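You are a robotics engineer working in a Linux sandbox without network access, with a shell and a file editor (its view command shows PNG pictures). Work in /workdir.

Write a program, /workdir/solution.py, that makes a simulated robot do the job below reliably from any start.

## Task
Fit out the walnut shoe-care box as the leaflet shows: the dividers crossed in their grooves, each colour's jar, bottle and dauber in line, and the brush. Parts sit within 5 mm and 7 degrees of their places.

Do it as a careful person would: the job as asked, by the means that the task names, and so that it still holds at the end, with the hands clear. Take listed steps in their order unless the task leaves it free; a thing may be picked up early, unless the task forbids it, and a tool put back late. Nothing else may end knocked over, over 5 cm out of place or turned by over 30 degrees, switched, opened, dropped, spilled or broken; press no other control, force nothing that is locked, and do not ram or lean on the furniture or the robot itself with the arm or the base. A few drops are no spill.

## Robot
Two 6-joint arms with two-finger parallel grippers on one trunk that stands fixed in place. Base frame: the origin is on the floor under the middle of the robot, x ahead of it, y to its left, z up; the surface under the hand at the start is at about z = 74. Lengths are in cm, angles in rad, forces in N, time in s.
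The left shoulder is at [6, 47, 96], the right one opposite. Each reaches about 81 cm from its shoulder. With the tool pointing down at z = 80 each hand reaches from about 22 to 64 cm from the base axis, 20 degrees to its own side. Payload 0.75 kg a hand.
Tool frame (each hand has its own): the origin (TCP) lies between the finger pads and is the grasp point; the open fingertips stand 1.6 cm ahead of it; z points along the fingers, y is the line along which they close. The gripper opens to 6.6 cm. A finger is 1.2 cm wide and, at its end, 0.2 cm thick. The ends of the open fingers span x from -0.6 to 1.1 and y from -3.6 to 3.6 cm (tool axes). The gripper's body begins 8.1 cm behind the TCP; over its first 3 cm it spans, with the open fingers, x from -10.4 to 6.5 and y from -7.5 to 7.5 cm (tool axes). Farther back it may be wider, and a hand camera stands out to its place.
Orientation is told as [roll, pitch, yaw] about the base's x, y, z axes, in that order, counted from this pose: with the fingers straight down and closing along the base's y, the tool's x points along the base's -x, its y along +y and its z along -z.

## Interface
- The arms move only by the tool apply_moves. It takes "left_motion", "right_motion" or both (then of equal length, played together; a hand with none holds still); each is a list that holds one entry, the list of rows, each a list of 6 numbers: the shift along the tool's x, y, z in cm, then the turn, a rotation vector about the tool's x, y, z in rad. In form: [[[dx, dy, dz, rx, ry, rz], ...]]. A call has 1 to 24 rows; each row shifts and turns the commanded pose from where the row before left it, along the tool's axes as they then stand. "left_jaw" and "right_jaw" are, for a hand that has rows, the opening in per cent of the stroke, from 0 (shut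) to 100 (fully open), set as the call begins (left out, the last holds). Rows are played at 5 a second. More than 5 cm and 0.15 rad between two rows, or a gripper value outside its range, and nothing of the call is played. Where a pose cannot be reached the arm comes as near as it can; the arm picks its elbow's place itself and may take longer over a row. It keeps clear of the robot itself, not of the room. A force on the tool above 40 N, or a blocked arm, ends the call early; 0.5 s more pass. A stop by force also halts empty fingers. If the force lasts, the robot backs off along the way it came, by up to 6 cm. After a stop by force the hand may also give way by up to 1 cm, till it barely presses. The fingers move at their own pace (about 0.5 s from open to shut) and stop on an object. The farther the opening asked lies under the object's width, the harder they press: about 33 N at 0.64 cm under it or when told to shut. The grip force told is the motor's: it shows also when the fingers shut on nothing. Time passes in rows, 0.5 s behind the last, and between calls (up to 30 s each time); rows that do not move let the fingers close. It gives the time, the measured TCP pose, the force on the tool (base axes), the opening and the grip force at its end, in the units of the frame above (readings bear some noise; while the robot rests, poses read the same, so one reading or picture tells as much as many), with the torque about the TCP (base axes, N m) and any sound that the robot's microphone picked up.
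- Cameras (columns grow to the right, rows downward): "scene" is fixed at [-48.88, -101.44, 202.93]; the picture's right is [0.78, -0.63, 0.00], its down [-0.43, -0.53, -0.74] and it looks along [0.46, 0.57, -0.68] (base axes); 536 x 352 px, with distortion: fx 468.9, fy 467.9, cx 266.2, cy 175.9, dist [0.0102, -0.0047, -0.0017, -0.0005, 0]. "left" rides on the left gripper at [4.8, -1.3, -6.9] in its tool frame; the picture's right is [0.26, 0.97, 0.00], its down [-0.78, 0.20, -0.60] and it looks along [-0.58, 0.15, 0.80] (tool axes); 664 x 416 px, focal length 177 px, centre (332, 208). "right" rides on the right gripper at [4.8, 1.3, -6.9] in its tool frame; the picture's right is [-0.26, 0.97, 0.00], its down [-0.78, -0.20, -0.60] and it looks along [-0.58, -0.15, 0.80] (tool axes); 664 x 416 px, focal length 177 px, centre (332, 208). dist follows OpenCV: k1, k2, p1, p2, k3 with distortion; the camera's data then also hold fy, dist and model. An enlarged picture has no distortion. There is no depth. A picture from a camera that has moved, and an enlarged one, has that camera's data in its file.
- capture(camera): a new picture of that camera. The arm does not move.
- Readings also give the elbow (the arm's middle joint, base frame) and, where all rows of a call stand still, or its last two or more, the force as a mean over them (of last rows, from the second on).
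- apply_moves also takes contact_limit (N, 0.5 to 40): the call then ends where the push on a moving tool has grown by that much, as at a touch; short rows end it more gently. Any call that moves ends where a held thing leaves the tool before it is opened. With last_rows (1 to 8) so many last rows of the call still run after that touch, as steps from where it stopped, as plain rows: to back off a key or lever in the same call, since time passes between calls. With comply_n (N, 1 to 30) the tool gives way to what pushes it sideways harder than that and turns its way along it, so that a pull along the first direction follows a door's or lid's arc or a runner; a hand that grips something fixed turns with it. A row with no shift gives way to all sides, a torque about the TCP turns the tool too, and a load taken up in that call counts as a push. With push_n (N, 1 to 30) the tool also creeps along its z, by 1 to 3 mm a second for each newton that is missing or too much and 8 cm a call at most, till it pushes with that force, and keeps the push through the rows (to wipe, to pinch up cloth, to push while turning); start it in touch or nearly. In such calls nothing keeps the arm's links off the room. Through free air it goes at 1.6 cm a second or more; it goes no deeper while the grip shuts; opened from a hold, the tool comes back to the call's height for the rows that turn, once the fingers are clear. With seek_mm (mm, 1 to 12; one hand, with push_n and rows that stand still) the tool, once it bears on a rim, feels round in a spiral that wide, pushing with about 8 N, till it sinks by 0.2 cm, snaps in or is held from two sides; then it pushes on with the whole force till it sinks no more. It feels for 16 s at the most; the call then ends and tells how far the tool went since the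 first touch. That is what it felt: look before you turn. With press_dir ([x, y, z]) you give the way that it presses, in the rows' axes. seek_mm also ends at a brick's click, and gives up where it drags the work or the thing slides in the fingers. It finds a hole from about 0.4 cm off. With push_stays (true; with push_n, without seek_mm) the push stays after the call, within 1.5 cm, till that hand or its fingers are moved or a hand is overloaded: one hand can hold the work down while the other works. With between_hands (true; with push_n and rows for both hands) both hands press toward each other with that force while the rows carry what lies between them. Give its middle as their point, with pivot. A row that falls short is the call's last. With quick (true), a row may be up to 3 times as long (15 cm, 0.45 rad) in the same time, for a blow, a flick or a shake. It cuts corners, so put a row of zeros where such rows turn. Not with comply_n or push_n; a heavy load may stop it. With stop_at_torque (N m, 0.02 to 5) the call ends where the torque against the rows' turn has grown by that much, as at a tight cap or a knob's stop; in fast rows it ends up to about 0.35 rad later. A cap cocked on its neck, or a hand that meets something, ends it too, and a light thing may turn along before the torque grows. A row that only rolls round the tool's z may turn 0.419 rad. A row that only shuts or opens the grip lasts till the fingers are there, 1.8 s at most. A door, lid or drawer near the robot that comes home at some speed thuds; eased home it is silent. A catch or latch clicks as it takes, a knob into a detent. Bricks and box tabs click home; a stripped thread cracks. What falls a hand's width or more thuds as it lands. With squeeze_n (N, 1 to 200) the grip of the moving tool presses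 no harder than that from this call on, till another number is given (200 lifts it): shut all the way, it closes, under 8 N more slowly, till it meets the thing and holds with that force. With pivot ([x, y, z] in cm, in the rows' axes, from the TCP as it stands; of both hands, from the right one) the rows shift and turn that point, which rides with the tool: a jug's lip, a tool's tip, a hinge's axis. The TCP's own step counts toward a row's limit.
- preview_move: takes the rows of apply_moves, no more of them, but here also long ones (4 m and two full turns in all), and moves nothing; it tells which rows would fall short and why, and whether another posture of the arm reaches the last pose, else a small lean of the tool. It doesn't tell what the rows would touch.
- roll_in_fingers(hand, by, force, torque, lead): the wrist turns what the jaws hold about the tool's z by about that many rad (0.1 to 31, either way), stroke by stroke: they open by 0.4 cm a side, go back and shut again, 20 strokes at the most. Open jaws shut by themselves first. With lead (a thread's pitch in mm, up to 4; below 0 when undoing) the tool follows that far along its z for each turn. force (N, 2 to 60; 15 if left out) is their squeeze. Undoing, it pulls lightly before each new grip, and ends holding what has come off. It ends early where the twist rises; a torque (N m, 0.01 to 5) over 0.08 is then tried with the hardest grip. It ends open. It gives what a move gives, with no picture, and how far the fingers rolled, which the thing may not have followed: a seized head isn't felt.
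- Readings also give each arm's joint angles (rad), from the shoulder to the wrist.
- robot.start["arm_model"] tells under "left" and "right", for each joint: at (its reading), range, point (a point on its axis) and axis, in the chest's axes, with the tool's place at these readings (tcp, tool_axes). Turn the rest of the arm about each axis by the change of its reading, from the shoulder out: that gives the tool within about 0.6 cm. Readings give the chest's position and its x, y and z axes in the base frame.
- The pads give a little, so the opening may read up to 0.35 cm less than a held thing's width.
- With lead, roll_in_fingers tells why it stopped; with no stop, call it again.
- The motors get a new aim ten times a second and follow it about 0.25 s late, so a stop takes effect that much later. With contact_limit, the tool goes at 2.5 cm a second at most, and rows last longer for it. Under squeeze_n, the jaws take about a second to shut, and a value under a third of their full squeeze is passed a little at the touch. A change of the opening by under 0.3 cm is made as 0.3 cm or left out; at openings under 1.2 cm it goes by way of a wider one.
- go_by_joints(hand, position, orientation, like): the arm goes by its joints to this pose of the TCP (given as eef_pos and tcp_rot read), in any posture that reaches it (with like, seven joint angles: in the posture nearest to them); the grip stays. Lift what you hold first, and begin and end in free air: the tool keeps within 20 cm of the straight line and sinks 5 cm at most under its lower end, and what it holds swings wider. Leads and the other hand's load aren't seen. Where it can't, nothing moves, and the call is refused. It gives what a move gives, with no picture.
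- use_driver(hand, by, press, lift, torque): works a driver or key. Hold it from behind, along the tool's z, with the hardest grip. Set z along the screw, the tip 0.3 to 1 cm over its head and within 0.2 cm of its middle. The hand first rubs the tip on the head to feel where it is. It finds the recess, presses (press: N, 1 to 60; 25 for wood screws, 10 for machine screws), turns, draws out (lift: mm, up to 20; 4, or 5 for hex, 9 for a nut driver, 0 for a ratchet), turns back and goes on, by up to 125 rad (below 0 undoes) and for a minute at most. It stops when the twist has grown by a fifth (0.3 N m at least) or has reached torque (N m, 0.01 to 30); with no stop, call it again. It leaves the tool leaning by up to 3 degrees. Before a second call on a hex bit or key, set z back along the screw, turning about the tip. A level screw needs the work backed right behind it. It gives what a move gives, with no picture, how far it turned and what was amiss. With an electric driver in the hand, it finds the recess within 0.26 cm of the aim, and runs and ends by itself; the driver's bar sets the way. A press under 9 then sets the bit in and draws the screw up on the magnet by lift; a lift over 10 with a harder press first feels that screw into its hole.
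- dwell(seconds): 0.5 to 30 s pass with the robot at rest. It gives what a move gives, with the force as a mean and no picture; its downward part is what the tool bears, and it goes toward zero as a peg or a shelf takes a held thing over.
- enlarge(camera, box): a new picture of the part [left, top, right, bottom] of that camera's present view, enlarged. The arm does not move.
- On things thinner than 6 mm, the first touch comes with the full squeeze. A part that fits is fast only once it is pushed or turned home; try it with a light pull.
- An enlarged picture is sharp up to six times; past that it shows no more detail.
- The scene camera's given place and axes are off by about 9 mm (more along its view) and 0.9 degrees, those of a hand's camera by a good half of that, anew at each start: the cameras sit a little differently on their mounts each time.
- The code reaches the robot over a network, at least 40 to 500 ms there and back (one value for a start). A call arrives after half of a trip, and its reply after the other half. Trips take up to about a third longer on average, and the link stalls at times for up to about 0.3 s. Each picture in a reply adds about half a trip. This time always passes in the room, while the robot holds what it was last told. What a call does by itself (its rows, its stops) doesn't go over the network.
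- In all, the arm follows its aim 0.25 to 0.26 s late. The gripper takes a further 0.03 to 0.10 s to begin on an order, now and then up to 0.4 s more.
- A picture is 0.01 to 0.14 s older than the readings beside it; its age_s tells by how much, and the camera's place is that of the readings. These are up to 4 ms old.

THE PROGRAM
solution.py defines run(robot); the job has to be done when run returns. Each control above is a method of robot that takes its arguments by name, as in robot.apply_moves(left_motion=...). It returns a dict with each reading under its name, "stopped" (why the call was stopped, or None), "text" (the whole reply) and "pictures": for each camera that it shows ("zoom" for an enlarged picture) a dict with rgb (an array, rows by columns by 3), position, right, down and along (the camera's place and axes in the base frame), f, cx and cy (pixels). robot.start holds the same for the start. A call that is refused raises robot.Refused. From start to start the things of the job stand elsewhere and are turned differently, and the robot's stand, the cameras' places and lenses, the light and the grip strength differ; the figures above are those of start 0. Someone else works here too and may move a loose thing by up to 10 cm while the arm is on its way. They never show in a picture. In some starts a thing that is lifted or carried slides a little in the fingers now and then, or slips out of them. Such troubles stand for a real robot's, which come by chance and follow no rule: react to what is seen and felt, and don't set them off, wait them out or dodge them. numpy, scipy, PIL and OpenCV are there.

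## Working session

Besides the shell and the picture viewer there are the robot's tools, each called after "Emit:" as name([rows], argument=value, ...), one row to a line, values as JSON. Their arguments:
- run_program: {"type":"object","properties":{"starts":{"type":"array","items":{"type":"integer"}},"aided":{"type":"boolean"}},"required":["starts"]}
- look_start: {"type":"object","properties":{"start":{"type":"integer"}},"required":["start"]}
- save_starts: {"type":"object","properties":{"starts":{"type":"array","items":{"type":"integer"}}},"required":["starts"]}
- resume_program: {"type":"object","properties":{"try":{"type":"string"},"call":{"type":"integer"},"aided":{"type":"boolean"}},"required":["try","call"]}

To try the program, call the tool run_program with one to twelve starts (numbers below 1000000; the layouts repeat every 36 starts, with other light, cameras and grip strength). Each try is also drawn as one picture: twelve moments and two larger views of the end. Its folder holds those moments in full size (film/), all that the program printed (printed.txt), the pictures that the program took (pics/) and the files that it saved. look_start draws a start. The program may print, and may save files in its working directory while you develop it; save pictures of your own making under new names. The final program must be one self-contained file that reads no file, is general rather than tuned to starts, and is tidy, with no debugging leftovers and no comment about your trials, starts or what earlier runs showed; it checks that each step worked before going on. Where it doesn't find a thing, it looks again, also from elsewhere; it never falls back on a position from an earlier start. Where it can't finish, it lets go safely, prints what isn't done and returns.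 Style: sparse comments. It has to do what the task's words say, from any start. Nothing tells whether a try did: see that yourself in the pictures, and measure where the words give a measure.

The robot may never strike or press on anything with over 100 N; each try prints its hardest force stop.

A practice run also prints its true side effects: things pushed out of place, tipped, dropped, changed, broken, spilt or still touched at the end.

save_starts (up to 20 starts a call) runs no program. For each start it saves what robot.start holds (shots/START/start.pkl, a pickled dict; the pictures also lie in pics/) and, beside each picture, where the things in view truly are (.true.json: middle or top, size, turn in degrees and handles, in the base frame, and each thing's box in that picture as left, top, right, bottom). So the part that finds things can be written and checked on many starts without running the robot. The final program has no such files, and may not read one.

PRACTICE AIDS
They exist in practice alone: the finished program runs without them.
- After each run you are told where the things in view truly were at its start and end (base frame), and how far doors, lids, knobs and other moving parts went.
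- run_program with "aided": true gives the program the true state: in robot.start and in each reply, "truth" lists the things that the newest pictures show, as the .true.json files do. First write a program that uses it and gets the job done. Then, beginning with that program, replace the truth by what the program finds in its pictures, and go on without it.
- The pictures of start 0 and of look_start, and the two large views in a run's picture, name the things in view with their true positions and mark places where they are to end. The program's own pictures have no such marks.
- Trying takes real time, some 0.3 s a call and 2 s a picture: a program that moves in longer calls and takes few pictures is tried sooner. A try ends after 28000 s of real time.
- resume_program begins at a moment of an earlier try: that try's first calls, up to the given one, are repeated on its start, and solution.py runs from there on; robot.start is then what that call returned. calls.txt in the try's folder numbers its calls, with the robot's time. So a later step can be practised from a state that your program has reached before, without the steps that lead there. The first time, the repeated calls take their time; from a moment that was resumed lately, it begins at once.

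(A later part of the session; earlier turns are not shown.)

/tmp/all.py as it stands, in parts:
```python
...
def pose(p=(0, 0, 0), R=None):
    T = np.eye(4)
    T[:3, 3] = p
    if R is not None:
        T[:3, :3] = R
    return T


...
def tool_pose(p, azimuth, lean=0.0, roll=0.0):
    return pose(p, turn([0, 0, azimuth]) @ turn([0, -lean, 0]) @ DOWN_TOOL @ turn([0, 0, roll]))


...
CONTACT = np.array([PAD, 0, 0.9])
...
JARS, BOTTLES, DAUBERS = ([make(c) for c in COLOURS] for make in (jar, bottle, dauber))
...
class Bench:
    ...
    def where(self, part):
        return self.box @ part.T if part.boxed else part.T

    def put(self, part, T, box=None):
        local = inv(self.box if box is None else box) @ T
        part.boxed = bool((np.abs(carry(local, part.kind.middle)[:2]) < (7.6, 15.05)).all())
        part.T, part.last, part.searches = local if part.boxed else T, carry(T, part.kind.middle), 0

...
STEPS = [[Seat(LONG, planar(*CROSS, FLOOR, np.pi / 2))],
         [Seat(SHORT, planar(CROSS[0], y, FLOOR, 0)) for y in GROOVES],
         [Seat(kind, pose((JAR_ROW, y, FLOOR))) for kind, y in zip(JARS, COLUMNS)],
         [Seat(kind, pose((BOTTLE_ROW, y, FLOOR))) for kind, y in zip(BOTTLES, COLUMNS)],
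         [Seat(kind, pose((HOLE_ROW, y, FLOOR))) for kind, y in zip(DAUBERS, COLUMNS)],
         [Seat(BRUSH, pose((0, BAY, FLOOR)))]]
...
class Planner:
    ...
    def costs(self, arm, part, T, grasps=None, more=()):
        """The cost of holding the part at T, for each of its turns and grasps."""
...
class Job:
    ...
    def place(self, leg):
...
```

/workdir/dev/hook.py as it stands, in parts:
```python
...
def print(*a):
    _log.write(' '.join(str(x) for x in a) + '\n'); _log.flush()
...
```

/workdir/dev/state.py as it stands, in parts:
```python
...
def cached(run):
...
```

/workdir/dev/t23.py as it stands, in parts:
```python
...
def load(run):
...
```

Emit:
run_program(starts=[3,7,12,13,15,16,17,19,20,23], aided=true)

```text
start 3: the program ran to its end; ended at 1004 s after 487 calls; force stops 0; side effects: none; picture: runs/022_start3/film.png
truly, at the start (base frame, cm): walnut shoe-care box middle [51.3, -3.5, 76.2], turned -94.0 degrees; long divider middle [34.4, -1.5, 76.5], turned -74.0 degrees; short divider middle [35.2, -27.1, 76.5], turned -2.0 degrees; short divider middle [35.0, -31.3, 76.5], turned -2.0 degrees; short divider middle [34.8, -35.5, 76.5], turned -2.0 degrees; black polish jar middle [63.9, 27.3, 76.6], turned -67.0 degrees; black tint bottle middle [39.3, 30.8, 78.2], turned 70.0 degrees; black dauber middle [58.1, -32.1, 79.8], turned -87.0 degrees; brown polish jar middle [31.1, 39.5, 76.6], turned 3.0 degrees; brown tint bottle middle [56.0, 25.0, 78.2], turned -87.0 degrees; brown dauber middle [49.7, -32.5, 79.8], turned -87.0 degrees; red polish jar middle [55.8, 17.8, 76.6], turned -90.0 degrees; red tint bottle middle [32.3, 19.4, 78.2], turned -157.0 degrees; red dauber middle [45.5, -32.7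, 79.8], turned -87.0 degrees; blue polish jar middle [45.1, 18.1, 76.6], turned -40.0 degrees; blue tint bottle middle [46.9, 26.1, 78.2], turned -84.0 degrees
truly, at the end (base frame, cm): walnut shoe-care box middle [51.1, -3.5, 76.2], turned -93.0 degrees; long divider middle [50.2, -0.7, 76.7], turned -94.0 degrees; short divider middle [49.8, -6.4, 76.7], turned -3.0 degrees; short divider middle [50.6, 5.1, 76.7], turned 177.0 degrees; short divider middle [50.1, -0.6, 76.7], turned 177.0 degrees; black polish jar middle [48.1, 8.1, 77.6], turned -101.0 degrees; black tint bottle middle [53.6, 8.0, 79.2], turned 127.0 degrees; brown polish jar middle [47.6, 2.4, 77.6], turned 89.0 degrees; brown tint bottle middle [53.3, 2.1, 79.2], turned -76.0 degrees; red polish jar middle [47.1, -3.3, 77.6], turned -153.0 degrees; red tint bottle middle [52.9, -3.7, 79.2], turned -25.0 degrees; blue polish jar middle [46.9, -9.2, 77.6], turned -161.0 degrees; blue tint bottle middle [52.5, -9.5, 79.2], turned 2.0 degrees; blue dauber middle [57.0, -9.7, 80.2], turned -91.0 degrees; buffing brush middle [50.4, -15.3, 77.5], turned -93.0 degrees; yellow leather sample middle [37.0, -43.3, 75.8], turned -90.0 degrees

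start 7: the program ran to its end; ended at 1013 s after 504 calls; force stops 0; side effects: none; picture: runs/022_start7/film.png
truly, at the start (base frame, cm): walnut shoe-care box middle [49.5, -2.4, 76.2], turned -87.0 degrees; long divider middle [33.4, -6.3, 76.5], turned -102.0 degrees; short divider middle [38.9, -23.7, 76.5], turned -21.0 degrees; short divider middle [37.4, -27.7, 76.5], turned -21.0 degrees; short divider middle [35.9, -31.6, 76.5], turned -21.0 degrees; black polish jar middle [52.4, 20.3, 76.6], turned -84.0 degrees; black tint bottle middle [41.1, 30.1, 78.2], turned 111.0 degrees; black dauber middle [61.1, -35.0, 79.8], turned -88.0 degrees; brown polish jar middle [30.8, 13.5, 76.6], turned -79.0 degrees; brown tint bottle middle [51.5, 30.2, 78.2], turned 159.0 degrees; brown dauber middle [52.7, -35.3, 79.8], turned -88.0 degrees; red polish jar middle [62.9, -5.3, 76.6], turned 168.0 degrees; red tint bottle middle [62.6, 20.5, 78.2], turned 61.0 degrees; red dauber middle [48.5, -35.5, 79.8], turned -88.0 degrees; blue polish jar middle [44.8, 18.3, 76.6], turned -48.0 degrees; blue tint bottle middle [32.1, 25.1, 78.2], turned 96.0 degrees
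truly, at the end (base frame, cm): walnut shoe-care box middle [49.5, -2.4, 76.2], turned -87.0 degrees; long divider middle [48.3, 0.3, 76.7], turned -87.0 degrees; short divider middle [48.6, -5.4, 76.7], turned 3.0 degrees; short divider middle [48.2, 0.3, 76.7], turned 3.0 degrees; short divider middle [48.0, 6.1, 76.7], turned 3.0 degrees; black polish jar middle [45.1, 8.8, 77.6], turned -96.0 degrees; black tint bottle middle [50.7, 9.2, 79.2], turned 54.0 degrees; black dauber middle [55.1, 9.4, 80.2], turned -144.0 degrees; brown polish jar middle [45.4, 2.9, 77.6], turned -122.0 degrees; brown tint bottle middle [51.0, 3.4, 79.2], turned 102.0 degrees; brown dauber middle [55.3, 3.6, 80.2], turned 50.0 degrees; red polish jar middle [45.5, -2.7, 77.6], turned -115.0 degrees; red tint bottle middle [51.3, -2.7, 79.2], turned 19.0 degrees; red dauber middle [55.6, -2.2, 80.2], turned 50.0 degrees; blue polish jar middle [45.9, -8.6, 77.6], turned -165.0 degrees; blue tint bottle middle [51.7, -8.4, 79.2], turned -52.0 degrees

start 12: the program ran to its end; ended at 1048 s after 517 calls; force stops 0; side effects: none; picture: runs/022_start12/film.png
truly, at the start (base frame, cm): walnut shoe-care box middle [42.9, -3.7, 76.2], turned -86.0 degrees; long divider middle [27.1, -4.4, 76.5], turned -105.0 degrees; short divider middle [35.8, -26.6, 76.5], turned -35.0 degrees; short divider middle [33.4, -30.0, 76.5], turned -35.0 degrees; short divider middle [30.9, -33.5, 76.5], turned -35.0 degrees; black polish jar middle [44.0, 22.6, 76.6], turned -99.0 degrees; black tint bottle middle [34.0, 29.9, 78.2], turned 93.0 degrees; black dauber middle [59.0, -31.4, 79.8], turned -81.0 degrees; brown polish jar middle [26.1, 13.6, 76.6], turned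 104.0 degrees; brown tint bottle middle [58.9, 30.1, 78.2], turned 69.0 degrees; brown dauber middle [50.7, -32.8, 79.8], turned -81.0 degrees; red polish jar middle [57.6, 11.8, 76.6], turned 143.0 degrees; red tint bottle middle [25.7, 29.0, 78.2], turned -122.0 degrees; red dauber middle [46.5, -33.4, 79.8], turned -81.0 degrees; blue polish jar middle [33.8, 19.4, 76.6], turned -76.0 degrees; blue tint bottle middle [51.3, 25.6, 78.2], turned -78.0 degrees
truly, at the end (base frame, cm): walnut shoe-care box middle [42.9, -3.7, 76.2], turned -86.0 degrees; long divider middle [41.7, -1.1, 76.7], turned -86.0 degrees; short divider middle [42.1, -6.8, 76.7], turned 4.0 degrees; short divider middle [41.7, -1.0, 76.7], turned 4.0 degrees; short divider middle [41.2, 4.7, 76.7], turned 4.0 degrees; black polish jar middle [38.4, 7.4, 77.6], turned 176.0 degrees; black tint bottle middle [43.9, 7.9, 79.2], turned 112.0 degrees; black dauber middle [48.3, 8.1, 80.2], turned -121.0 degrees; brown polish jar middle [38.5, 1.6, 77.6], turned 153.0 degrees; brown tint bottle middle [44.4, 2.1, 79.2], turned 28.0 degrees; brown dauber middle [48.7, 2.4, 80.2], turned 43.0 degrees; red polish jar middle [39.0, -4.3, 77.6], turned 132.0 degrees; red tint bottle middle [44.7, -3.8, 79.2], turned -28.0 degrees; red dauber middle [49.1, -3.4, 80.2], turned -1.0 degrees; blue polish jar middle [39.5, -10.1, 77.6], turned 34.0 degrees; blue tint bottle middle [45.4, -9.6, 79.2], turned -13.0 degrees

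start 13: the program ran to its end; ended at 2217 s after 1084 calls; force stops 0; side effects: none; picture: runs/022_start13/film.png
truly, at the start (base frame, cm): walnut shoe-care box middle [46.2, 9.8, 76.2], turned -91.0 degrees; long divider middle [31.0, 10.3, 76.5], turned -86.0 degrees; short divider middle [36.8, -16.6, 76.5], turned -10.0 degrees; short divider middle [36.1, -20.7, 76.5], turned -10.0 degrees; short divider middle [35.3, -24.9, 76.5], turned -10.0 degrees; black polish jar middle [64.8, 17.7, 76.6], turned -153.0 degrees; black tint bottle middle [40.9, 39.5, 78.2], turned 76.0 degrees; black dauber middle [59.2, -25.1, 79.8], turned -94.0 degrees; brown polish jar middle [30.5, 27.5, 76.6], turned -85.0 degrees; brown tint bottle middle [61.5, 47.1, 78.2], turned 114.0 degrees; brown dauber middle [50.8, -24.4, 79.8], turned -94.0 degrees; red polish jar middle [61.7, 9.6, 76.6], turned -57.0 degrees; red tint bottle middle [30.8, 35.5, 78.2], turned 53.0 degrees; red dauber middle [46.6, -24.1, 79.8], turned -94.0 degrees; blue polish jar middle [63.6, 25.5, 76.6], turned 66.0 degrees; blue tint bottle middle [49.5, 33.5, 78.2], turned -115.0 degrees
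truly, at the end (base frame, cm): walnut shoe-care box middle [45.8, 10.3, 76.2], turned -91.0 degrees; long divider middle [44.8, 13.0, 76.7], turned -91.0 degrees; short divider middle [44.7, 7.2, 76.7], turned 179.0 degrees; short divider middle [44.8, 13.0, 76.7], turned 179.0 degrees; short divider middle [44.9, 18.9, 76.7], turned 179.0 degrees; black polish jar middle [42.2, 21.8, 77.6], turned -94.0 degrees; black tint bottle middle [47.8, 21.7, 79.2], turned 60.0 degrees; black dauber middle [52.2, 21.6, 80.2], turned 10.0 degrees; brown polish jar middle [42.1, 15.9, 77.6], turned 78.0 degrees; brown tint bottle middle [47.8, 15.9, 79.2], turned 83.0 degrees; brown dauber middle [52.2, 15.9, 80.2], turned 11.0 degrees; red polish jar middle [41.9, 10.1, 77.6], turned 18.0 degrees; red tint bottle middle [47.7, 10.0, 79.2], turned -23.0 degrees; red dauber middle [52.0, 10.1, 80.2], turned 9.0 degrees; blue polish jar middle [42.0, 4.1, 77.6], turned 6.0 degrees; blue tint bottle middle [47.6, 4.2, 79.2], turned -176.0 degrees

start 15: the program ran to its end; ended at 206 s after 83 calls; force stops 0; side effects: none; picture: runs/022_start15/film.png
truly, at the start (base frame, cm): walnut shoe-care box middle [53.9, 7.0, 76.2], turned -89.0 degrees; long divider middle [37.3, 9.1, 76.5], turned -70.0 degrees; short divider middle [39.3, -12.8, 76.5], turned -6.0 degrees; short divider middle [38.9, -17.0, 76.5], turned -6.0 degrees; short divider middle [38.4, -21.2, 76.5], turned -6.0 degrees; black polish jar middle [55.3, 38.2, 76.6], turned 174.0 degrees; black tint bottle middle [69.9, 13.9, 78.2], turned -153.0 degrees; black dauber middle [69.3, -23.6, 79.8], turned -85.0 degrees; brown polish jar middle [46.8, 37.4, 76.6], turned -24.0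 degrees; brown tint bottle middle [37.8, 46.6, 78.2], turned -4.0 degrees; brown dauber middle [61.0, -24.4, 79.8], turned -85.0 degrees; red polish jar middle [72.9, 39.4, 76.6], turned -104.0 degrees; red tint bottle middle [34.5, 35.1, 78.2], turned 119.0 degrees; red dauber middle [56.8, -24.8, 79.8], turned -85.0 degrees; blue polish jar middle [45.1, 27.9, 76.6], turned 74.0 degrees; blue tint bottle middle [63.6, 29.0, 78.2], turned 147.0 degrees
truly, at the end (base frame, cm): walnut shoe-care box middle [59.2, 10.2, 76.2], turned -89.0 degrees; long divider middle [43.9, 9.6, 74.3], turned -73.0 degrees; short divider middle [39.3, -12.8, 76.5], turned -6.0 degrees; short divider middle [38.9, -17.0, 76.5], turned -6.0 degrees; short divider middle [38.4, -21.2, 76.5], turned -6.0 degrees; black polish jar middle [55.3, 38.2, 76.6], turned 174.0 degrees; black tint bottle middle [69.9, 13.9, 78.2], turned -153.0 degrees; black dauber middle [69.3, -23.6, 79.8], turned -85.0 degrees; brown polish jar middle [46.8, 37.4, 76.6], turned -24.0 degrees; brown tint bottle middle [37.8, 46.6, 78.2], turned -4.0 degrees; brown dauber middle [61.0, -24.4, 79.8], turned -85.0 degrees; red polish jar middle [72.9, 39.4, 76.6], turned -104.0 degrees; red tint bottle middle [34.5, 35.1, 78.2], turned 119.0 degrees; red dauber middle [56.8, -24.8, 79.8], turned -85.0 degrees; blue polish jar middle [45.1, 27.9, 76.6], turned 74.0 degrees; blue tint bottle middle [63.6, 29.0, 78.2], turned 147.0 degrees

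start 16: the program ran to its end; ended at 1097 s after 541 calls; force stops 0; side effects: none; picture: runs/022_start16/film.png
truly, at the start (base frame, cm): walnut shoe-care box middle [51.7, -3.1, 76.2], turned -90.0 degrees; long divider middle [36.2, -6.4, 76.5], turned -88.0 degrees; short divider middle [34.9, -25.1, 76.5], turned 3.0 degrees; short divider middle [35.1, -29.3, 76.5], turned 3.0 degrees; short divider middle [35.3, -33.5, 76.5], turned 3.0 degrees; black polish jar middle [65.4, 32.5, 76.6], turned -130.0 degrees; black tint bottle middle [48.3, 25.4, 78.2], turned -53.0 degrees; black dauber middle [58.0, -31.8, 79.8], turned -75.0 degrees; brown polish jar middle [30.2, 17.3, 76.6], turned -69.0 degrees; brown tint bottle middle [58.1, 26.3, 78.2], turned 92.0 degrees; brown dauber middle [49.9, -34.0, 79.8], turned -75.0 degrees; red polish jar middle [59.5, 18.2, 76.6], turned 140.0 degrees; red tint bottle middle [37.6, 13.5, 78.2], turned -169.0 degrees; red dauber middle [45.8, -35.2, 79.8], turned -75.0 degrees; blue polish jar middle [45.1, 17.1, 76.6], turned 78.0 degrees; blue tint bottle middle [31.7, 28.6, 78.2], turned 118.0 degrees
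truly, at the end (base frame, cm): walnut shoe-care box middle [51.7, -3.2, 76.2], turned -90.0 degrees; long divider middle [50.6, -0.4, 76.7], turned -90.0 degrees; short divider middle [50.6, -6.2, 76.7], turned -179.0 degrees; short divider middle [50.5, -0.4, 76.7], turned -179.0 degrees; short divider middle [50.5, 5.3, 76.7], turned -180.0 degrees; black polish jar middle [47.8, 8.2, 77.6], turned 135.0 degrees; black tint bottle middle [53.5, 8.2, 79.2], turned -98.0 degrees; black dauber middle [57.8, 8.3, 80.2], turned 19.0 degrees; brown polish jar middle [47.9, 2.2, 77.6], turned -126.0 degrees; brown tint bottle middle [53.4, 2.3, 79.2], turned 48.0 degrees; brown dauber middle [57.9, 2.5, 80.2], turned 46.0 degrees; red polish jar middle [47.9, -3.3, 77.6], turned 81.0 degrees; red tint bottle middle [53.5, -3.1, 79.2], turned 162.0 degrees; red dauber middle [57.9, -3.2, 80.2], turned 60.0 degrees; blue polish jar middle [47.9, -9.3, 77.6], turned -30.0 degrees; blue tint bottle middle [53.6, -9.2, 79.2], turned -32.0 degrees

start 17: the program ran to its end; ended at 809 s after 420 calls; force stops 0; side effects: none; picture: runs/022_start17/film.png
truly, at the start (base frame, cm): walnut shoe-care box middle [47.4, -7.5, 76.2], turned -90.0 degrees; long divider middle [32.6, -5.7, 76.5], turned -75.0 degrees; short divider middle [35.3, -27.2, 76.5], turned -3.0 degrees; short divider middle [35.1, -31.4, 76.5], turned -3.0 degrees; short divider middle [34.8, -35.6, 76.5], turned -3.0 degrees; black polish jar middle [57.5, 12.9, 76.6], turned -166.0 degrees; black tint bottle middle [42.0, 24.7, 78.2], turned -26.0 degrees; black dauber middle [67.2, -37.9, 79.8], turned -90.0 degrees; brown polish jar middle [30.4, 28.7, 76.6], turned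 65.0 degrees; brown tint bottle middle [62.8, 23.1, 78.2], turned -129.0 degrees; brown dauber middle [58.8, -37.9, 79.8], turned -90.0 degrees; red polish jar middle [61.8, -4.1, 76.6], turned -146.0 degrees; red tint bottle middle [27.2, 11.4, 78.2], turned -2.0 degrees; red dauber middle [54.6, -37.9, 79.8], turned -90.0 degrees; blue polish jar middle [40.9, 13.9, 76.6], turned 50.0 degrees; blue tint bottle middle [49.8, 21.8, 78.2], turned 142.0 degrees
truly, at the end (base frame, cm): walnut shoe-care box middle [47.3, -7.5, 76.2], turned -90.0 degrees; long divider middle [46.2, -4.7, 76.7], turned -90.0 degrees; short divider middle [46.3, -10.5, 76.7], turned 0.0 degrees; short divider middle [46.2, -4.8, 76.7], turned -180.0 degrees; short divider middle [46.2, 1.1, 76.7], turned -180.0 degrees; black polish jar middle [43.5, 3.8, 77.6], turned -167.0 degrees; black tint bottle middle [49.3, 4.1, 79.2], turned -86.0 degrees; black dauber middle [53.5, 3.9, 80.2], turned -16.0 degrees; brown polish jar middle [43.4, -1.9, 77.6], turned -40.0 degrees; brown tint bottle middle [49.3, -1.9, 79.2], turned -174.0 degrees; brown dauber middle [53.5, -1.7, 80.2], turned -135.0 degrees; red polish jar middle [43.3, -7.6, 77.6], turned -71.0 degrees; red tint bottle middle [49.0, -7.3, 79.2], turned -17.0 degrees; red dauber middle [53.6, -7.6, 80.2], turned -90.0 degrees; blue polish jar middle [43.3, -13.4, 77.6], turned 125.0 degrees; blue tint bottle middle [49.1, -13.3, 79.2], turned 22.0 degrees

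start 19: the program ran to its end; ended at 1192 s after 518 calls; force stops 0; side effects: none; picture: runs/022_start19/film.png
truly, at the start (base frame, cm): walnut shoe-care box middle [48.5, 4.7, 76.2], turned -90.0 degrees; long divider middle [31.6, 4.6, 76.5], turned -99.0 degrees; short divider middle [35.1, -14.7, 76.5], turned 5.0 degrees; short divider middle [35.5, -18.9, 76.5], turned 5.0 degrees; short divider middle [35.9, -23.1, 76.5], turned 5.0 degrees; black polish jar middle [51.8, 29.4, 76.6], turned -114.0 degrees; black tint bottle middle [60.6, 26.8, 78.2], turned 64.0 degrees; black dauber middle [58.4, -23.1, 79.8], turned -90.0 degrees; brown polish jar middle [29.0, 28.9, 76.6], turned 44.0 degrees; brown tint bottle middle [40.3, 37.4, 78.2], turned -107.0 degrees; brown dauber middle [50.0, -23.1, 79.8], turned -90.0 degrees; red polish jar middle [61.9, 46.0, 76.6], turned 116.0 degrees; red tint bottle middle [69.7, 36.7, 78.2], turned 111.0 degrees; red dauber middle [45.8, -23.1, 79.8], turned -90.0 degrees; blue polish jar middle [37.7, 28.2, 76.6], turned -46.0 degrees; blue tint bottle middle [60.9, 4.6, 78.2], turned -128.0 degrees
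truly, at the end (base frame, cm): walnut shoe-care box middle [48.4, 4.7, 76.2], turned -90.0 degrees; long divider middle [47.3, 7.5, 76.7], turned -90.0 degrees; short divider middle [47.3, 1.7, 76.7], turned -179.0 degrees; short divider middle [47.3, 7.4, 76.7], turned -180.0 degrees; short divider middle [47.3, 13.2, 76.7], turned -180.0 degrees; black polish jar middle [44.5, 16.0, 77.6], turned -128.0 degrees; black tint bottle middle [50.1, 16.3, 79.2], turned 50.0 degrees; black dauber middle [54.6, 16.3, 80.2], turned -162.0 degrees; brown polish jar middle [44.5, 10.3, 77.6], turned 30.0 degrees; brown tint bottle middle [50.2, 10.5, 79.2], turned -165.0 degrees; brown dauber middle [54.6, 10.4, 80.2], turned -32.0 degrees; red polish jar middle [44.6, 4.7, 77.6], turned 72.0 degrees; red tint bottle middle [50.3, 4.6, 79.2], turned 82.0 degrees; red dauber middle [54.6, 4.6, 80.2], turned -178.0 degrees; blue polish jar middle [44.7, -1.4, 77.6], turned -164.0 degrees; blue tint bottle middle [50.4, -1.4, 79.2], turned -156.0 degrees

start 20: the program ran to its end; ended at 841 s after 433 calls; force stops 0; side effects: none; picture: runs/022_start20/film.png
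truly, at the start (base frame, cm): walnut shoe-care box middle [41.9, -10.2, 76.2], turned -88.0 degrees; long divider middle [28.3, -14.6, 76.5], turned -99.0 degrees; short divider middle [27.8, -31.1, 76.5], turned 3.0 degrees; short divider middle [28.0, -35.3, 76.5], turned 3.0 degrees; short divider middle [28.3, -39.5, 76.5], turned 3.0 degrees; black polish jar middle [55.3, 1.6, 76.6], turned -28.0 degrees; black tint bottle middle [26.1, 34.5, 78.2], turned -133.0 degrees; black dauber middle [53.0, -39.0, 79.8], turned -99.0 degrees; brown polish jar middle [28.5, 9.9, 76.6], turned 164.0 degrees; brown tint bottle middle [55.4, -7.9, 78.2], turned -142.0 degrees; brown dauber middle [44.8, -37.7, 79.8], turned -99.0 degrees; red polish jar middle [55.5, 19.2, 76.6], turned -129.0 degrees; red tint bottle middle [34.8, 20.4, 78.2], turned -63.0 degrees; red dauber middle [40.6, -37.0, 79.8], turned -99.0 degrees; blue polish jar middle [40.0, 10.2, 76.6], turned -57.0 degrees; blue tint bottle middle [54.9, 27.5, 78.2], turned -100.0 degrees
truly, at the end (base frame, cm): walnut shoe-care box middle [41.8, -10.2, 76.2], turned -88.0 degrees; long divider middle [40.6, -7.5, 76.7], turned -88.0 degrees; short divider middle [40.8, -13.3, 76.7], turned 2.0 degrees; short divider middle [40.6, -7.5, 76.7], turned 2.0 degrees; short divider middle [40.4, -1.8, 76.7], turned -178.0 degrees; black polish jar middle [37.3, 1.0, 77.6], turned -86.0 degrees; black tint bottle middle [43.3, 1.2, 79.2], turned -56.0 degrees; black dauber middle [47.5, 1.4, 80.2], turned -22.0 degrees; brown polish jar middle [37.5, -4.8, 77.6], turned 151.0 degrees; brown tint bottle middle [43.7, -4.4, 79.2], turned -140.0 degrees; red polish jar middle [37.9, -10.7, 77.6], turned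 158.0 degrees; red tint bottle middle [43.8, -10.5, 79.2], turned 44.0 degrees; red dauber middle [48.0, -10.2, 80.2], turned -83.0 degrees; blue polish jar middle [38.1, -16.4, 77.6], turned 170.0 degrees; blue tint bottle middle [44.0, -16.0, 79.2], turned -54.0 degrees; blue dauber middle [48.2, -15.8, 80.2], turned -82.0 degrees

start 23: the program ran to its end; ended at 1383 s after 678 calls; force stops 0; side effects: none; picture: runs/022_start23/film.png
truly, at the start (base frame, cm): walnut shoe-care box middle [52.1, 1.1, 76.2], turned -89.0 degrees; long divider middle [38.4, -1.0, 76.5], turned -85.0 degrees; short divider middle [43.3, -18.1, 76.5], turned -4.0 degrees; short divider middle [43.0, -22.3, 76.5], turned -4.0 degrees; short divider middle [42.7, -26.5, 76.5], turned -4.0 degrees; black polish jar middle [54.3, 22.3, 76.6], turned 153.0 degrees; black tint bottle middle [41.8, 30.5, 78.2], turned -90.0 degrees; black dauber middle [68.0, -27.4, 79.8], turned -82.0 degrees; brown polish jar middle [36.3, 20.7, 76.6], turned 57.0 degrees; brown tint bottle middle [65.4, 34.1, 78.2], turned 47.0 degrees; brown dauber middle [59.7, -28.5, 79.8], turned -82.0 degrees; red polish jar middle [66.4, 23.8, 76.6], turned -67.0 degrees; red tint bottle middle [51.2, 35.5, 78.2], turned -99.0 degrees; red dauber middle [55.5, -29.1, 79.8], turned -82.0 degrees; blue polish jar middle [44.6, 23.1, 76.6], turned -63.0 degrees; blue tint bottle middle [64.0, 14.8, 78.2], turned -176.0 degrees
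truly, at the end (base frame, cm): walnut shoe-care box middle [52.1, 1.2, 76.2], turned -89.0 degrees; long divider middle [51.0, 3.9, 76.7], turned -89.0 degrees; short divider middle [51.0, 4.0, 76.7], turned 1.0 degrees; short divider middle [51.1, -1.9, 76.7], turned -179.0 degrees; short divider middle [50.9, 9.7, 76.7], turned -179.0 degrees; black polish jar middle [48.2, 12.4, 77.6], turned 154.0 degrees; black tint bottle middle [53.8, 12.7, 79.2], turned -134.0 degrees; black dauber middle [58.2, 12.8, 80.2], turned -79.0 degrees; brown polish jar middle [48.2, 6.7, 77.6], turned -2.0 degrees; brown tint bottle middle [53.9, 6.8, 79.2], turned 18.0 degrees; brown dauber middle [58.2, 7.0, 80.2], turned -125.0 degrees; red polish jar middle [48.4, 0.9, 77.6], turned -83.0 degrees; red tint bottle middle [54.1, 1.0, 79.2], turned 126.0 degrees; red dauber middle [58.4, 1.2, 80.2], turned -43.0 degrees; blue polish jar middle [48.5, -4.9, 77.6], turned 177.0 degrees; blue tint bottle middle [54.1, -4.7, 79.2], turned 140.0 degrees
```

```bash
cd /workdir && python3 dev/judge.py '022_*' | cut -c1-140 | awk '/^==/{n=0} {n++; if(n<16) print}'
```

```text
== 022_start3 | The box is fitted out.
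    142 STOP 173 stopped in row 6 (left hand): the held thing left the tool; the commanded pose is now the measured one
    143 MISHAP stopped in row 6 (left hand): the held thing left the tool; the commanded pose is now the measured one opening 0.0 [45.2 17
    150 find blue jar 13 1.81 0.56 [45.02 18.43 76.55  0.    0.    1.  ]
    worst [(0.4, 'black polish jar', 0), (22.75, 'blue dauber', 0)] max tilt 0 14
== 022_start7 | The box is fitted out.
    260 MISHAP the black dauber doesn't go down opening 2.02 [54.8  9.  90.4]
    281 MISHAP the black dauber doesn't go down opening 2.02 [54.7  9.3 90.7]
    worst [(0.24, 'brown polish jar', 0), (0.24, 'red tint bottle', 0)] max tilt 0 13
== 022_start12 | The box is fitted out.
    267 MISHAP the brush doesn't go down opening 3.91 [ 28.4 -14.9  80.5]
    365 MISHAP the brush doesn't go down opening 3.91 [31.5 -8.5 80.5]
    worst [(0.3, 'blue tint bottle', 0), (19.4, 'buffing brush', 0)] max tilt 0 15
== 022_start13 | The box is fitted out.
    222 MISHAP the brown jar doesn't go down opening 3.96 [43.  15.2 85.4]
    243 MISHAP the brown jar doesn't go down opening 3.94 [43.1 15.9 85.5]
    437 MISHAP the red dauber doesn't go down opening 2.02 [51.8 10.4 90. ]
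    462 MISHAP the red dauber doesn't go down opening 2.02 [51.9 10.5 89.9]
    539 MISHAP the brush doesn't go down opening 4.0 [35.6 -8.  81. ]
    556 MISHAP the brush doesn't go down opening 3.93 [ 44.5 -13.3  80.1]
    573 MISHAP the brush doesn't go down opening 3.92 [32.5 -8.4 79.9]
    594 MISHAP the brush doesn't go down opening 3.92 [ 50.8 -14.6  80.1]
    615 MISHAP the brush doesn't go down opening 3.93 [ 47.9 -17.5  80. ]
    636 MISHAP the brush doesn't go down opening 3.93 [ 44.8 -14.7  79.7]
    653 MISHAP the brush doesn't go down opening 3.92 [30.9 -6.7 80.7]
    674 MISHAP the brush doesn't go down opening 3.92 [42.7 -9.9 80.5]
    695 MISHAP the brush doesn't go down opening 3.92 [ 46.3 -14.5  80.4]
    716 MISHAP the brush doesn't go down opening 3.92 [ 38.6 -11.3  80.1]
== 022_start15 | Not in place: long divider, short divider, short divider, short divider, black jar, brown jar, red j
    56 MISHAP the box isn't where it was opening 6.6 [36.3 11.8 82.8]
    68 STOP 71 stopped in row 6 (left hand): the held thing left the tool; the commanded pose is now the measured one
    69 MISHAP stopped in row 6 (left hand): the held thing left the tool; the commanded pose is now the measured one opening 0.0 [45.6 10
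    76 find long divider 28 2.01 0.74 [43.69  9.32 74.4   0.    1.    0.01]
    worst [(40.59, 'brown dauber', 0), (45.54, 'black dauber', 0)] max tilt 90 13
== 022_start16 | The box is fitted out.
    106 STOP 130 stopped in row 7 (right hand): the held thing left the tool; the commanded pose is now the measured one
    107 MISHAP stopped in row 7 (right hand): the held thing left the tool; the commanded pose is now the measured one opening 0.0 [ 37.6 
    113 find short divider 28 1.74 0.64 [ 34.8  -33.64  76.53   0.     0.     1.  ]
    176 STOP 239 stopped in row 6 (left hand): the held thing left the tool; the commanded pose is now the measured one
    177 MISHAP stopped in row 6 (left hand): the held thing left the tool; the commanded pose is now the measured one opening 0.29 [29.5 1
    184 find brown jar 13 1.76 0.55 [29.38 17.47 76.58  0.    0.    1.  ]
    199 MISHAP the black jar isn't where it was opening 6.59 [64.7 32.5 83.6]
    205 find black jar 13 1.72 0.6 [72.2  32.96 76.44  0.    0.    1.  ]
    304 MISHAP the black dauber doesn't go down opening 2.01 [56.7  7.9 90.2]
    worst [(0.32, 'brown polish jar', 0), (24.09, 'blue dauber', 0)] max tilt 0 14
== 022_start17 | The box is fitted out.
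    worst [(0.25, 'black tint bottle', 0), (0.36, 'red tint bottle', 0)] max tilt 0 13
== 022_start19 | The box is fitted out.
    304 MISHAP the red dauber isn't where it was opening 6.6 [ 46.4 -23.   89.7]
    310 find red dauber 13 1.43 0.49 [ 46.17 -21.86  79.73   0.     0.     1.  ]
    353 MISHAP the brush can't be put down as it is held opening 3.92 [ 68.7 -22.1  83.3]
    worst [(0.25, 'red polish jar', 0), (0.34, 'blue polish jar', 0)] max tilt 0 13
== 022_start20 | The box is fitted out.
    worst [(0.29, 'red tint bottle', 0), (0.31, 'brown tint bottle', 0)] max tilt 0 13
== 022_start23 | The box is fitted out.
    273 MISHAP the black dauber doesn't go down opening 2.04 [58.2  0.6 90.2]
    321 MISHAP the black dauber doesn't go down opening 2.03 [58.  12.5 89.7]
    388 MISHAP the red dauber doesn't go down opening 2.03 [57.9  0.8 90.1]
    413 MISHAP the red dauber doesn't go down opening 2.03 [58.5  0.5 90.3]
    438 MISHAP the red dauber doesn't go down opening 2.02 [58.6 -5.  90.2]
    worst [(0.31, 'red polish jar', 0), (0.35, 'black polish jar', 0)] max tilt 0 13
```

```bash
cd /workdir && sed -n 236,300p runs/022_start7/log.txt | cut -c1-150 | grep -v "^   \[call"; 
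```

```text
   down [-0.049 -0.069 -0.062 -0.004  0.006 -0.002]
   opening 2.04 [-0.06  -0.069 -0.071 -0.004  0.007 -0.001]
   held [0.74, 0.74] 73 [ 0.174  0.073 -0.347 -0.007  0.03   0.005]
   box fit 0.89 12 [ 0.015 -0.033 -0.006 -0.001 -0.    -0.   ]
   hover [-0.026 -0.053 -0.25   0.012  0.008  0.003]
   work 3.7 2.8 left 3.32 [-0.097 -0.093 -3.316 -0.005  0.01  -0.002]
   work 2.8 2.3 left 3.32 [-0.173 -0.131 -3.305 -0.012  0.012 -0.001]
   held [0.76, 0.78] 70 [ 0.173  0.035 -0.21  -0.003  0.021  0.002]
   box fit 0.85 10 [ 0.014 -0.057 -0.012 -0.001  0.    -0.   ]
   hover [ 0.045  0.108  0.289  0.003 -0.007  0.002]
   work 3.7 2.8 left 3.27 [-0.183  0.089 -3.271 -0.004  0.006 -0.002]
   work 2.8 2.3 left 3.28 [-0.231 -0.049 -3.273 -0.007  0.019  0.002]
   held [0.78, 0.79] 67 [ 0.192 -0.019 -0.265  0.002  0.027 -0.001]
   hover [-0.041  0.021  0.074  0.001 -0.004  0.001]
   work 3.7 2.8 left 3.26 [-0.132  0.024 -3.25  -0.004  0.013  0.003]
   work 2.8 2.3 left 3.26 [-0.182 -0.132 -3.254 -0.01   0.014 -0.004]
   held [0.74, 0.75] 66 [ 0.06   0.053 -0.11  -0.004  0.011  0.003]
   hover [ 0.022 -0.001  0.1    0.004  0.003  0.   ]
   work 3.7 2.8 left 3.25 [-0.138  0.014 -3.242 -0.002  0.008 -0.003]
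   work 2.8 2.3 left 3.24 [-0.18  -0.027 -3.228 -0.007  0.011  0.004]
MISHAP the black dauber doesn't go down opening 2.02 [54.8  9.  90.4]
   held [0.77, 0.77] 64 [ 0.092 -0.021 -0.137  0.001  0.014 -0.001]
   hover [ 0.038  0.033  0.389  0.     0.    -0.001]
   work 3.7 2.8 left 3.22 [-0.061  0.056 -3.217 -0.009  0.007  0.004]
   work 2.8 2.3 left 3.24 [-0.057 -0.145 -3.226 -0.003  0.016 -0.006]
   held [0.78, 0.77] 63 [ 0.022  0.017 -0.049 -0.001  0.005  0.001]
   hover [ 0.032 -0.016  0.102  0.003 -0.    -0.005]
   work 3.7 2.8 left 3.24 [-0.091  0.002 -3.235 -0.01   0.005  0.003]
   work 2.8 2.3 left 3.25 [-0.179 -0.109 -3.237 -0.007  0.022 -0.003]
   held [0.78, 0.77] 63 [ 0.05  -0.033 -0.089  0.002  0.009 -0.002]
   hover [ 0.047  0.035  0.1    0.001  0.003 -0.002]
   work 3.7 2.8 left 3.25 [-0.04  -0.075 -3.245 -0.002  0.009 -0.001]
   work 2.8 2.3 left 3.22 [-0.116 -0.133 -3.207 -0.003  0.013 -0.005]
   held [0.8, 0.79] 61 [ 0.08  -0.078 -0.152  0.007  0.016 -0.006]
   hover [ 0.047 -0.094 -0.283  0.014  0.01  -0.   ]
   work 3.7 2.8 left 3.22 [ 0.039 -0.098 -3.211 -0.005  0.005 -0.   ]
   work 2.8 2.3 left 3.2 [-0.044 -0.183 -3.186 -0.006  0.014 -0.008]
MISHAP the black dauber doesn't go down opening 2.02 [54.7  9.3 90.7]
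   held [0.77, 0.76] 60 [ 0.083 -0.113 -0.172  0.008  0.017 -0.009]
   hover [-0.096  0.03   0.076 -0.005 -0.004 -0.001]
   work 3.7 2.8 left 3.2 [ 0.093 -0.039 -3.199 -0.008  0.004 -0.004]
   work 2.8 2.3 left 3.22 [-0.084 -0.174 -3.208 -0.008  0.015 -0.001]
   held [0.75, 0.74] 60 [ 0.029 -0.089 -0.088  0.006  0.01  -0.007]
   hover [ 0.05   0.056 -0.094 -0.004  0.001 -0.   ]
   work 3.7 2.8 left 2.59 [ 0.145  0.074 -2.596  0.007 -0.002  0.001]
   work 2.8 2.3 left 2.61 [-0.091 -0.072 -2.604 -0.008  0.003 -0.004]
   work 2.3 -0.3 left -0.14 [ 0.038 -0.046  0.137 -0.003 -0.002 -0.   ]
  placed black dauber 0.62 [ 0.007 -0.037 -0.151 -0.004  0.011  0.   ]
   box fit 0.68 342 [-0.002  0.008  0.018 -0.    -0.001 -0.   ]
  pick black dauber left score 0.67 off [ 0.07  0.05 -0.11  0.    0.   -0.  ] lean 32 cost 0.6 
   down [-0.061 -0.012 -0.05  -0.001  0.003 -0.002]
   opening 2.02 [-0.091 -0.055 -0.016  0.003 -0.002  0.   ]
```

```bash
cd /workdir && for s in 3 7 12 13 16 17 19 20 23; do echo "== $s"; grep -E "pick .* dauber|MISHAP.*dauber|work 2.8 2.3|placed .* dauber" runs/022_start$s/log.txt | awk '/pick/{p=1; printf "\n%s %s lean%s %s: ", $2,$4,$(NF-2-($NF=="relay")),($NF=="relay"?"R":"")} p&&/work/{printf "%s ",$5} /MISHAP/{printf "X "} p&&/placed/{printf "ok"}'; echo; done
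```

```text
== 3

black right lean56 : 3.26 3.25 1.84 ok
brown right lean44 : 3.34 2.03 ok
red right lean32 : 2.05 ok
blue right lean24 : 2.16 ok
== 7

black right lean52 : 3.32 3.28 3.26 3.24 X 3.24 3.25 3.22 3.2 X 3.22 2.61 ok
black left lean32 : 2.03 ok
brown right lean44 : 1.91 ok
red right lean32 : 1.86 ok
blue right lean24 : 2.13 ok
== 12

black right lean40 : 2.06 ok
brown right lean32 : 1.84 ok
red right lean24 : 2.19 ok
blue right lean16 : 2.19 ok
== 13

brown right lean40 R: 1.95 ok
brown left lean24 : 2.3 ok
black right lean40 R: 2.02 ok
black left lean24 : 2.32 ok
red right lean52 : 3.33 3.36 3.42 3.33 X 3.33 3.32 3.32 3.24 X 3.24 3.21 2.22 ok
red left lean24 : 2.28 ok
blue right lean40 : 1.9 ok
== 16

black right lean52 : 3.3 3.33 3.31 3.29 X 2.04 ok
brown right lean44 : 1.86 ok
red right lean40 : 2.11 ok
blue right lean24 : 2.01 ok
== 17

black right lean40 : 1.86 ok
brown right lean32 : 2.14 ok
red right lean24 : 2.21 ok
blue right lean16 : 2.3 ok
== 19

black right lean40 R: 2.11 ok
black left lean40 : 2.28 ok
brown right lean56 : 1.91 ok
red right lean44 : X 
red right lean44 : 2.07 ok
blue right lean40 : 1.98 ok
== 20

black right lean24 : 2.28 ok
brown right lean16 : 1.87 ok
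red right lean8 : 2.28 ok
blue right lean0 : 2.27 ok
== 23

black right lean44 R: 3.35 3.38 3.35 3.44 X 3.34 3.32 2.05 ok
black left lean40 : 3.28 3.27 3.32 3.31 X 2.37 ok
brown right lean52 : 3.35 3.32 3.29 2.19 ok
red right lean52 : 3.3 3.33 3.31 3.28 X 3.34 3.31 3.3 3.32 X 3.3 3.31 3.25 3.24 X 3.15 2.57 ok
red right lean48 : 2.0 ok
blue right lean32 : 3.43 1.78 ok
```

```bash
cd /workdir && grep -n -A3 "pick black dauber right" runs/022_start7/log.txt | head; python3 - <<'E'
import pickle
R=pickle.load(open('/workdir/runs/022_start7/rec.pkl','rb'))
P=[r for n,k,r in R['calls'] if n=='capture']
for k in range(72,84):
    print(k+1,[(t['centre'],t['yaw'],t['tilt'],t.get('foot_top_z')) for t in P[k].get('truth',[]) if 'black dauber' in t['name']])
print([t for t in P[73]['truth'] if 'black dauber' in t['name']])
E
python3 dev/pics.py 022_start7 74 75 78 81 s=2.4 h=260 x0=180 x1=460 c=4
```

```text
235:  pick black dauber right score 0.59 off [-0.06 -0.05 -0.05  0.    0.    0.  ] lean 52 cost 3.5 
236-   down [-0.049 -0.069 -0.062 -0.004  0.006 -0.002]
237-   opening 2.04 [-0.06  -0.069 -0.071 -0.004  0.007 -0.001]
238-   [call 311 picture 66]
73 [([55.3, 9.5, 85.7], -144.0, 1, [80.5, 90.9])]
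74 [([55.5, 3.7, 85.7], -159.0, 1, [80.5, 90.9])]
75 [([55.6, 3.7, 85.8], -159.0, 1, [80.6, 91.0])]
76 [([55.4, 3.6, 80.2], -159.0, 0, [75.0, 85.4])]
77 [([55.4, 3.6, 80.2], -159.0, 0, [75.0, 85.4])]
78 [([55.1, 9.3, 85.6], -144.0, 1, [80.4, 90.8])]
79 [([55.1, 9.4, 80.2], -144.0, 0, [75.0, 85.4])]
80 [([55.1, 9.4, 80.2], -144.0, 0, [75.0, 85.4])]
81 [([55.1, 9.4, 80.2], -144.0, 0, [75.0, 85.4])]
82 [([55.1, 9.4, 80.2], -144.0, 0, [75.0, 85.4])]
83 [([55.1, 9.4, 80.2], -144.0, 0, [75.0, 85.4])]
84 [([55.1, 9.4, 80.2], -144.0, 0, [75.0, 85.4])]
[{'name': 'black dauber', 'centre': [55.5, 3.7, 85.7], 'size': [2.2, 2.2, 10.4], 'yaw': -159.0, 'tilt': 1, 'foot_top_z': [80.5, 90.9]}]
```

View /workdir/view/a.png

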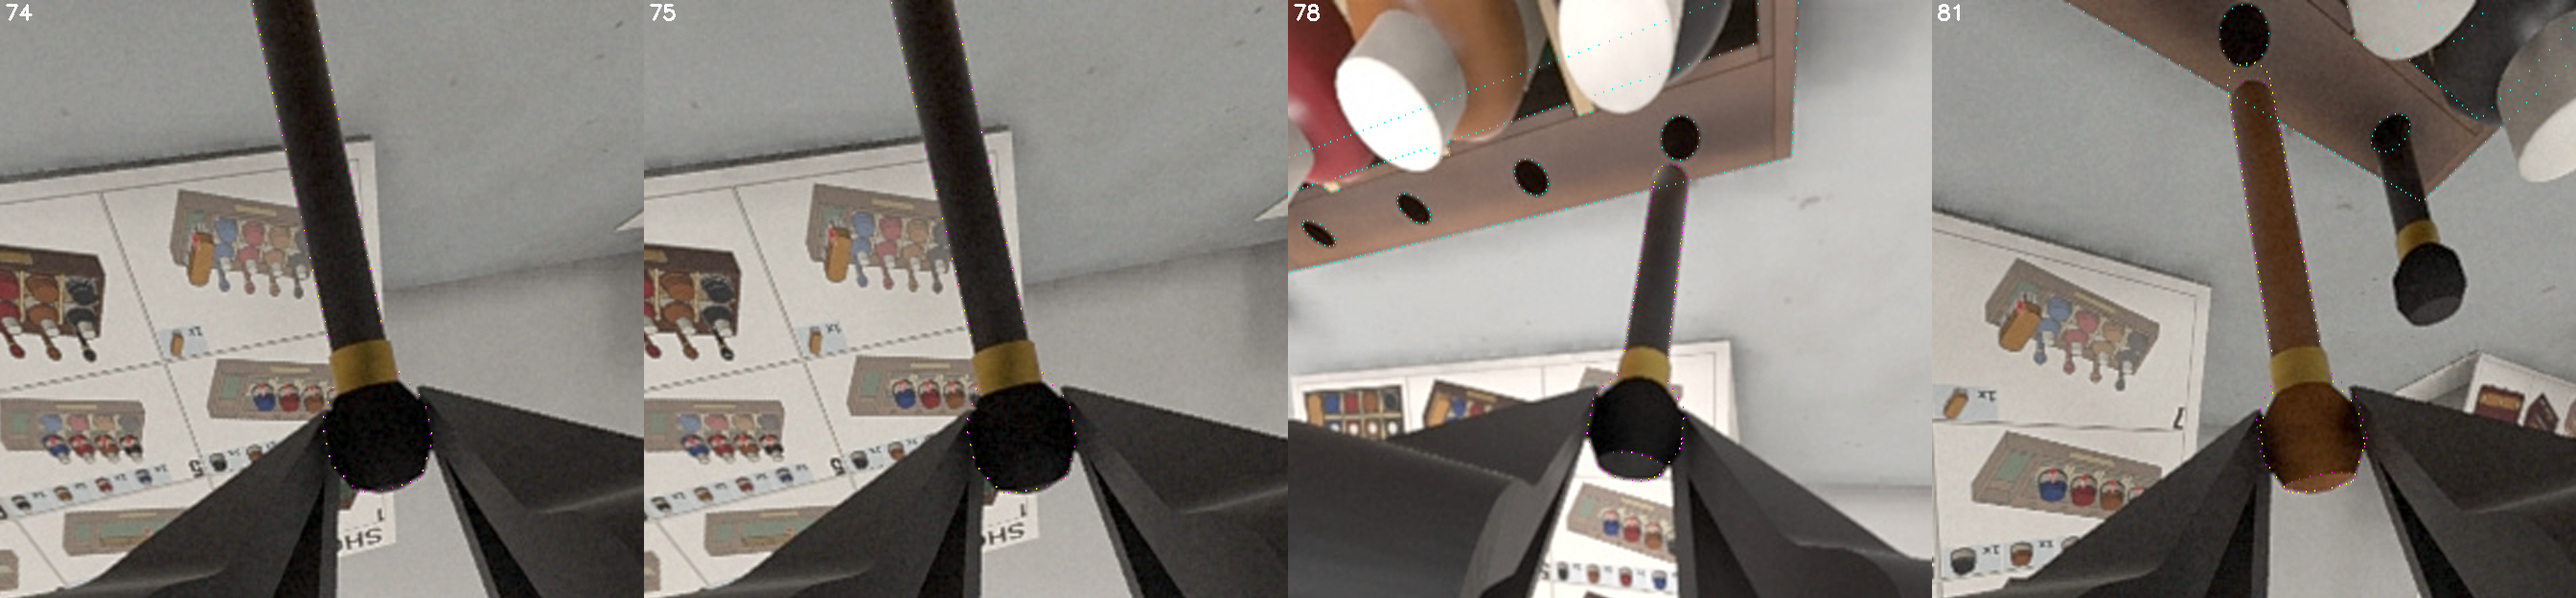

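```bash
cd /workdir && cat > dev/t31.py <<'E'
from state import *
b=cached('021_start7'); print(b.arms[0].links.low,b.arms[0].links.high,b.arms[0].links.upper,b.arms[0].links.fore,b.arms[0].links.hand)
leans=np.arange(-68,69,8)
for k in DAUBERS: k.grasps=np.array([tool_pose((0,0,9.3),0,np.radians(l))@pose(-CONTACT) for l in leans])
print(' '*22,' '.join(f'{l:4d}' for l in leans))
for run,box in (('021_start7',None),('022_start23',None),('022_start15',(59.2,10.2))):
    b=cached(run); P=Planner(b)
    if box: b.calibration.place[:2]=box
    for seats in STEPS[:4]:
        for seat in seats:
            p=[p for p in b.parts if p.kind is seat.kind and p.seat is None][0]; b.put(p,b.where(seat)); p.seat=seat
    for seat in STEPS[4]:
        p=[p for p in b.parts if p.kind is seat.kind][0]
        f=lambda c:' '.join('   .' if not np.isfinite(x) else f'{x:4.1f}' for x in c.min(0))
        print(f'{run[4:]:8}{p.kind.name[:5]:6}pick  R ',f(P.costs(b.arms[1],p,p.T)))
        for a in b.arms:
            c=P.costs(a,p,b.where(seat))
            if np.isfinite(c).any(): print(' '*14+'place',a.hand[0].upper()+' ',f(c))
E
python3 dev/t31.py
```

```text
[-3.055 -3.19  -0.16  -3.054 -1.833 -3.055] [ 3.054 -0.154  2.912  3.055  2.198  3.053] 30.58388645388267 30.00399198974497 19.971802622769932
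                        -68  -60  -52  -44  -36  -28  -20  -12   -4    4   12   20   28   36   44   52   60   68
start7  black pick  R     .  1.2  0.9  0.7  0.6  0.4  0.3  0.2  0.4  0.2  0.0  0.1  0.3  0.5  0.8  1.0  1.3    .
              place L     .  1.3  1.0  0.8  0.6  0.4  0.5  1.6    .    .  1.7  0.3  0.2  0.4  0.7  1.0  1.3    .
              place R     .    .  2.9    .    .    .    .    .    .    .    .    .    .    .    .  2.5  2.5    .
start7  brown pick  R     .  1.1  0.8  0.6  0.4  0.3  0.1  0.0  0.0  0.0  0.0  0.1  0.4  0.6  0.8  1.0  1.2    .
              place L     .  1.3  1.1  0.8  0.6  0.9  3.7    .    .    .    .    .  0.7  0.4  0.6  1.1  1.3    .
              place R     .  3.1  1.4  1.3  2.4    .    .    .    .    .    .    .    .  2.2  1.0  1.4  1.6    .
start7  red d pick  R     .  1.0  0.8  0.6  0.4  0.2  0.1  0.0  0.0  0.0  0.0  0.2  0.4  0.6  0.8  1.0  1.2    .
              place L     .  2.4  1.4  1.1  1.8    .    .    .    .    .    .    .    .  1.6  0.9  1.2  1.5    .
              place R     .  1.3  1.0  0.9  0.7  1.3    .    .    .    .    .    .  1.2  0.4  0.7  1.0  1.4    .
start7  blue  pick  R     .  1.2  0.9  0.7  0.5  0.3  0.2  0.1  0.0  0.0  0.0  0.1  0.3  0.5  0.8  1.0  1.2    .
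              place L     .    .  2.4    .    .    .    .    .    .    .    .    .    .    .    .  2.2  2.4    .
              place R     .  1.3  1.0  0.7  0.6  0.5  0.9    .    .    .    .  0.7  0.2  0.4  0.7  1.0  1.3    .
start23 black pick  R     .  4.6  2.6  1.1  0.6  0.7  1.8    .    .    .    .  1.8  0.4  0.4  0.7  1.5  4.3    .
              place L     .  1.3  1.0  0.8  0.6  0.5  0.7  2.7    .    .    .  0.5  0.2  0.4  0.7  1.0  1.3    .
start23 brown pick  R     .  1.5  0.9  0.7  0.5  0.4  0.3  0.3  0.5  0.4  0.0  0.1  0.2  0.5  0.7  1.0  1.4    .
              place L     .  1.4  1.0  0.8  0.6  1.0  4.7    .    .    .    .    .  0.9  0.4  0.7  1.0  1.4    .
              place R     .    .  3.2    .    .    .    .    .    .    .    .    .    .    .    .  2.8  2.7    .
start23 red d pick  R     .  1.1  0.9  0.6  0.5  0.3  0.2  0.1  0.1  0.0  0.0  0.1  0.3  0.5  0.7  1.0  1.3    .
              place L     .  3.0  1.2  1.1  1.6    .    .    .    .    .    .    .    .  1.5  0.8  1.1  1.5    .
              place R     .  1.7  1.5  1.4  3.1    .    .    .    .    .    .    .    .  3.9  1.2  1.5  1.6    .
start23 blue  pick  R     .  2.2  1.9  1.3  0.6  0.4  0.4  1.0    .    .  0.9  0.1  0.2  0.5  0.8  1.9  2.2    .
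              place L     .  4.5  2.2    .    .    .    .    .    .    .    .    .    .    .    .  1.9  2.2    .
              place R     .  1.3  1.0  0.9  0.8  1.6    .    .    .    .    .    .  1.6  0.5  0.7  1.0  1.3    .
start15 black pick  R     .  4.7  1.9  1.0  0.7  1.4    .    .    .    .    .    .  1.4  0.5  0.9  1.0  3.1    .
              place L     .  1.3  1.0  0.7  0.6  0.6  1.4    .    .    .    .  1.4  0.3  0.4  0.7  1.0  1.4    .
start15 brown pick  R     .  1.3  1.0  0.8  0.6  0.4  0.3  0.5  1.6  1.7  0.2  0.1  0.2  0.5  0.8  1.1  1.3    .
              place L     .  1.5  1.1  0.8  0.7  1.4    .    .    .    .    .    .  1.3  0.4  0.7  1.1  1.4    .
start15 red d pick  R     .  1.2  0.9  0.7  0.5  0.4  0.2  0.2  0.3  0.1  0.0  0.1  0.3  0.5  0.7  1.0  1.3    .
              place L     .  3.1  1.4  1.1  1.8    .    .    .    .    .    .    .    .  1.6  0.9  1.3  1.4    .
start15 blue  pick  R     .  3.0  1.9  0.8  0.6  0.5  0.8  3.7    .    .    .  0.6  0.2  0.4  0.7  1.1  3.5    .
              place L     .  3.5  2.0  2.5    .    .    .    .    .    .    .    .    .    .  2.7  1.8  2.0    .
```

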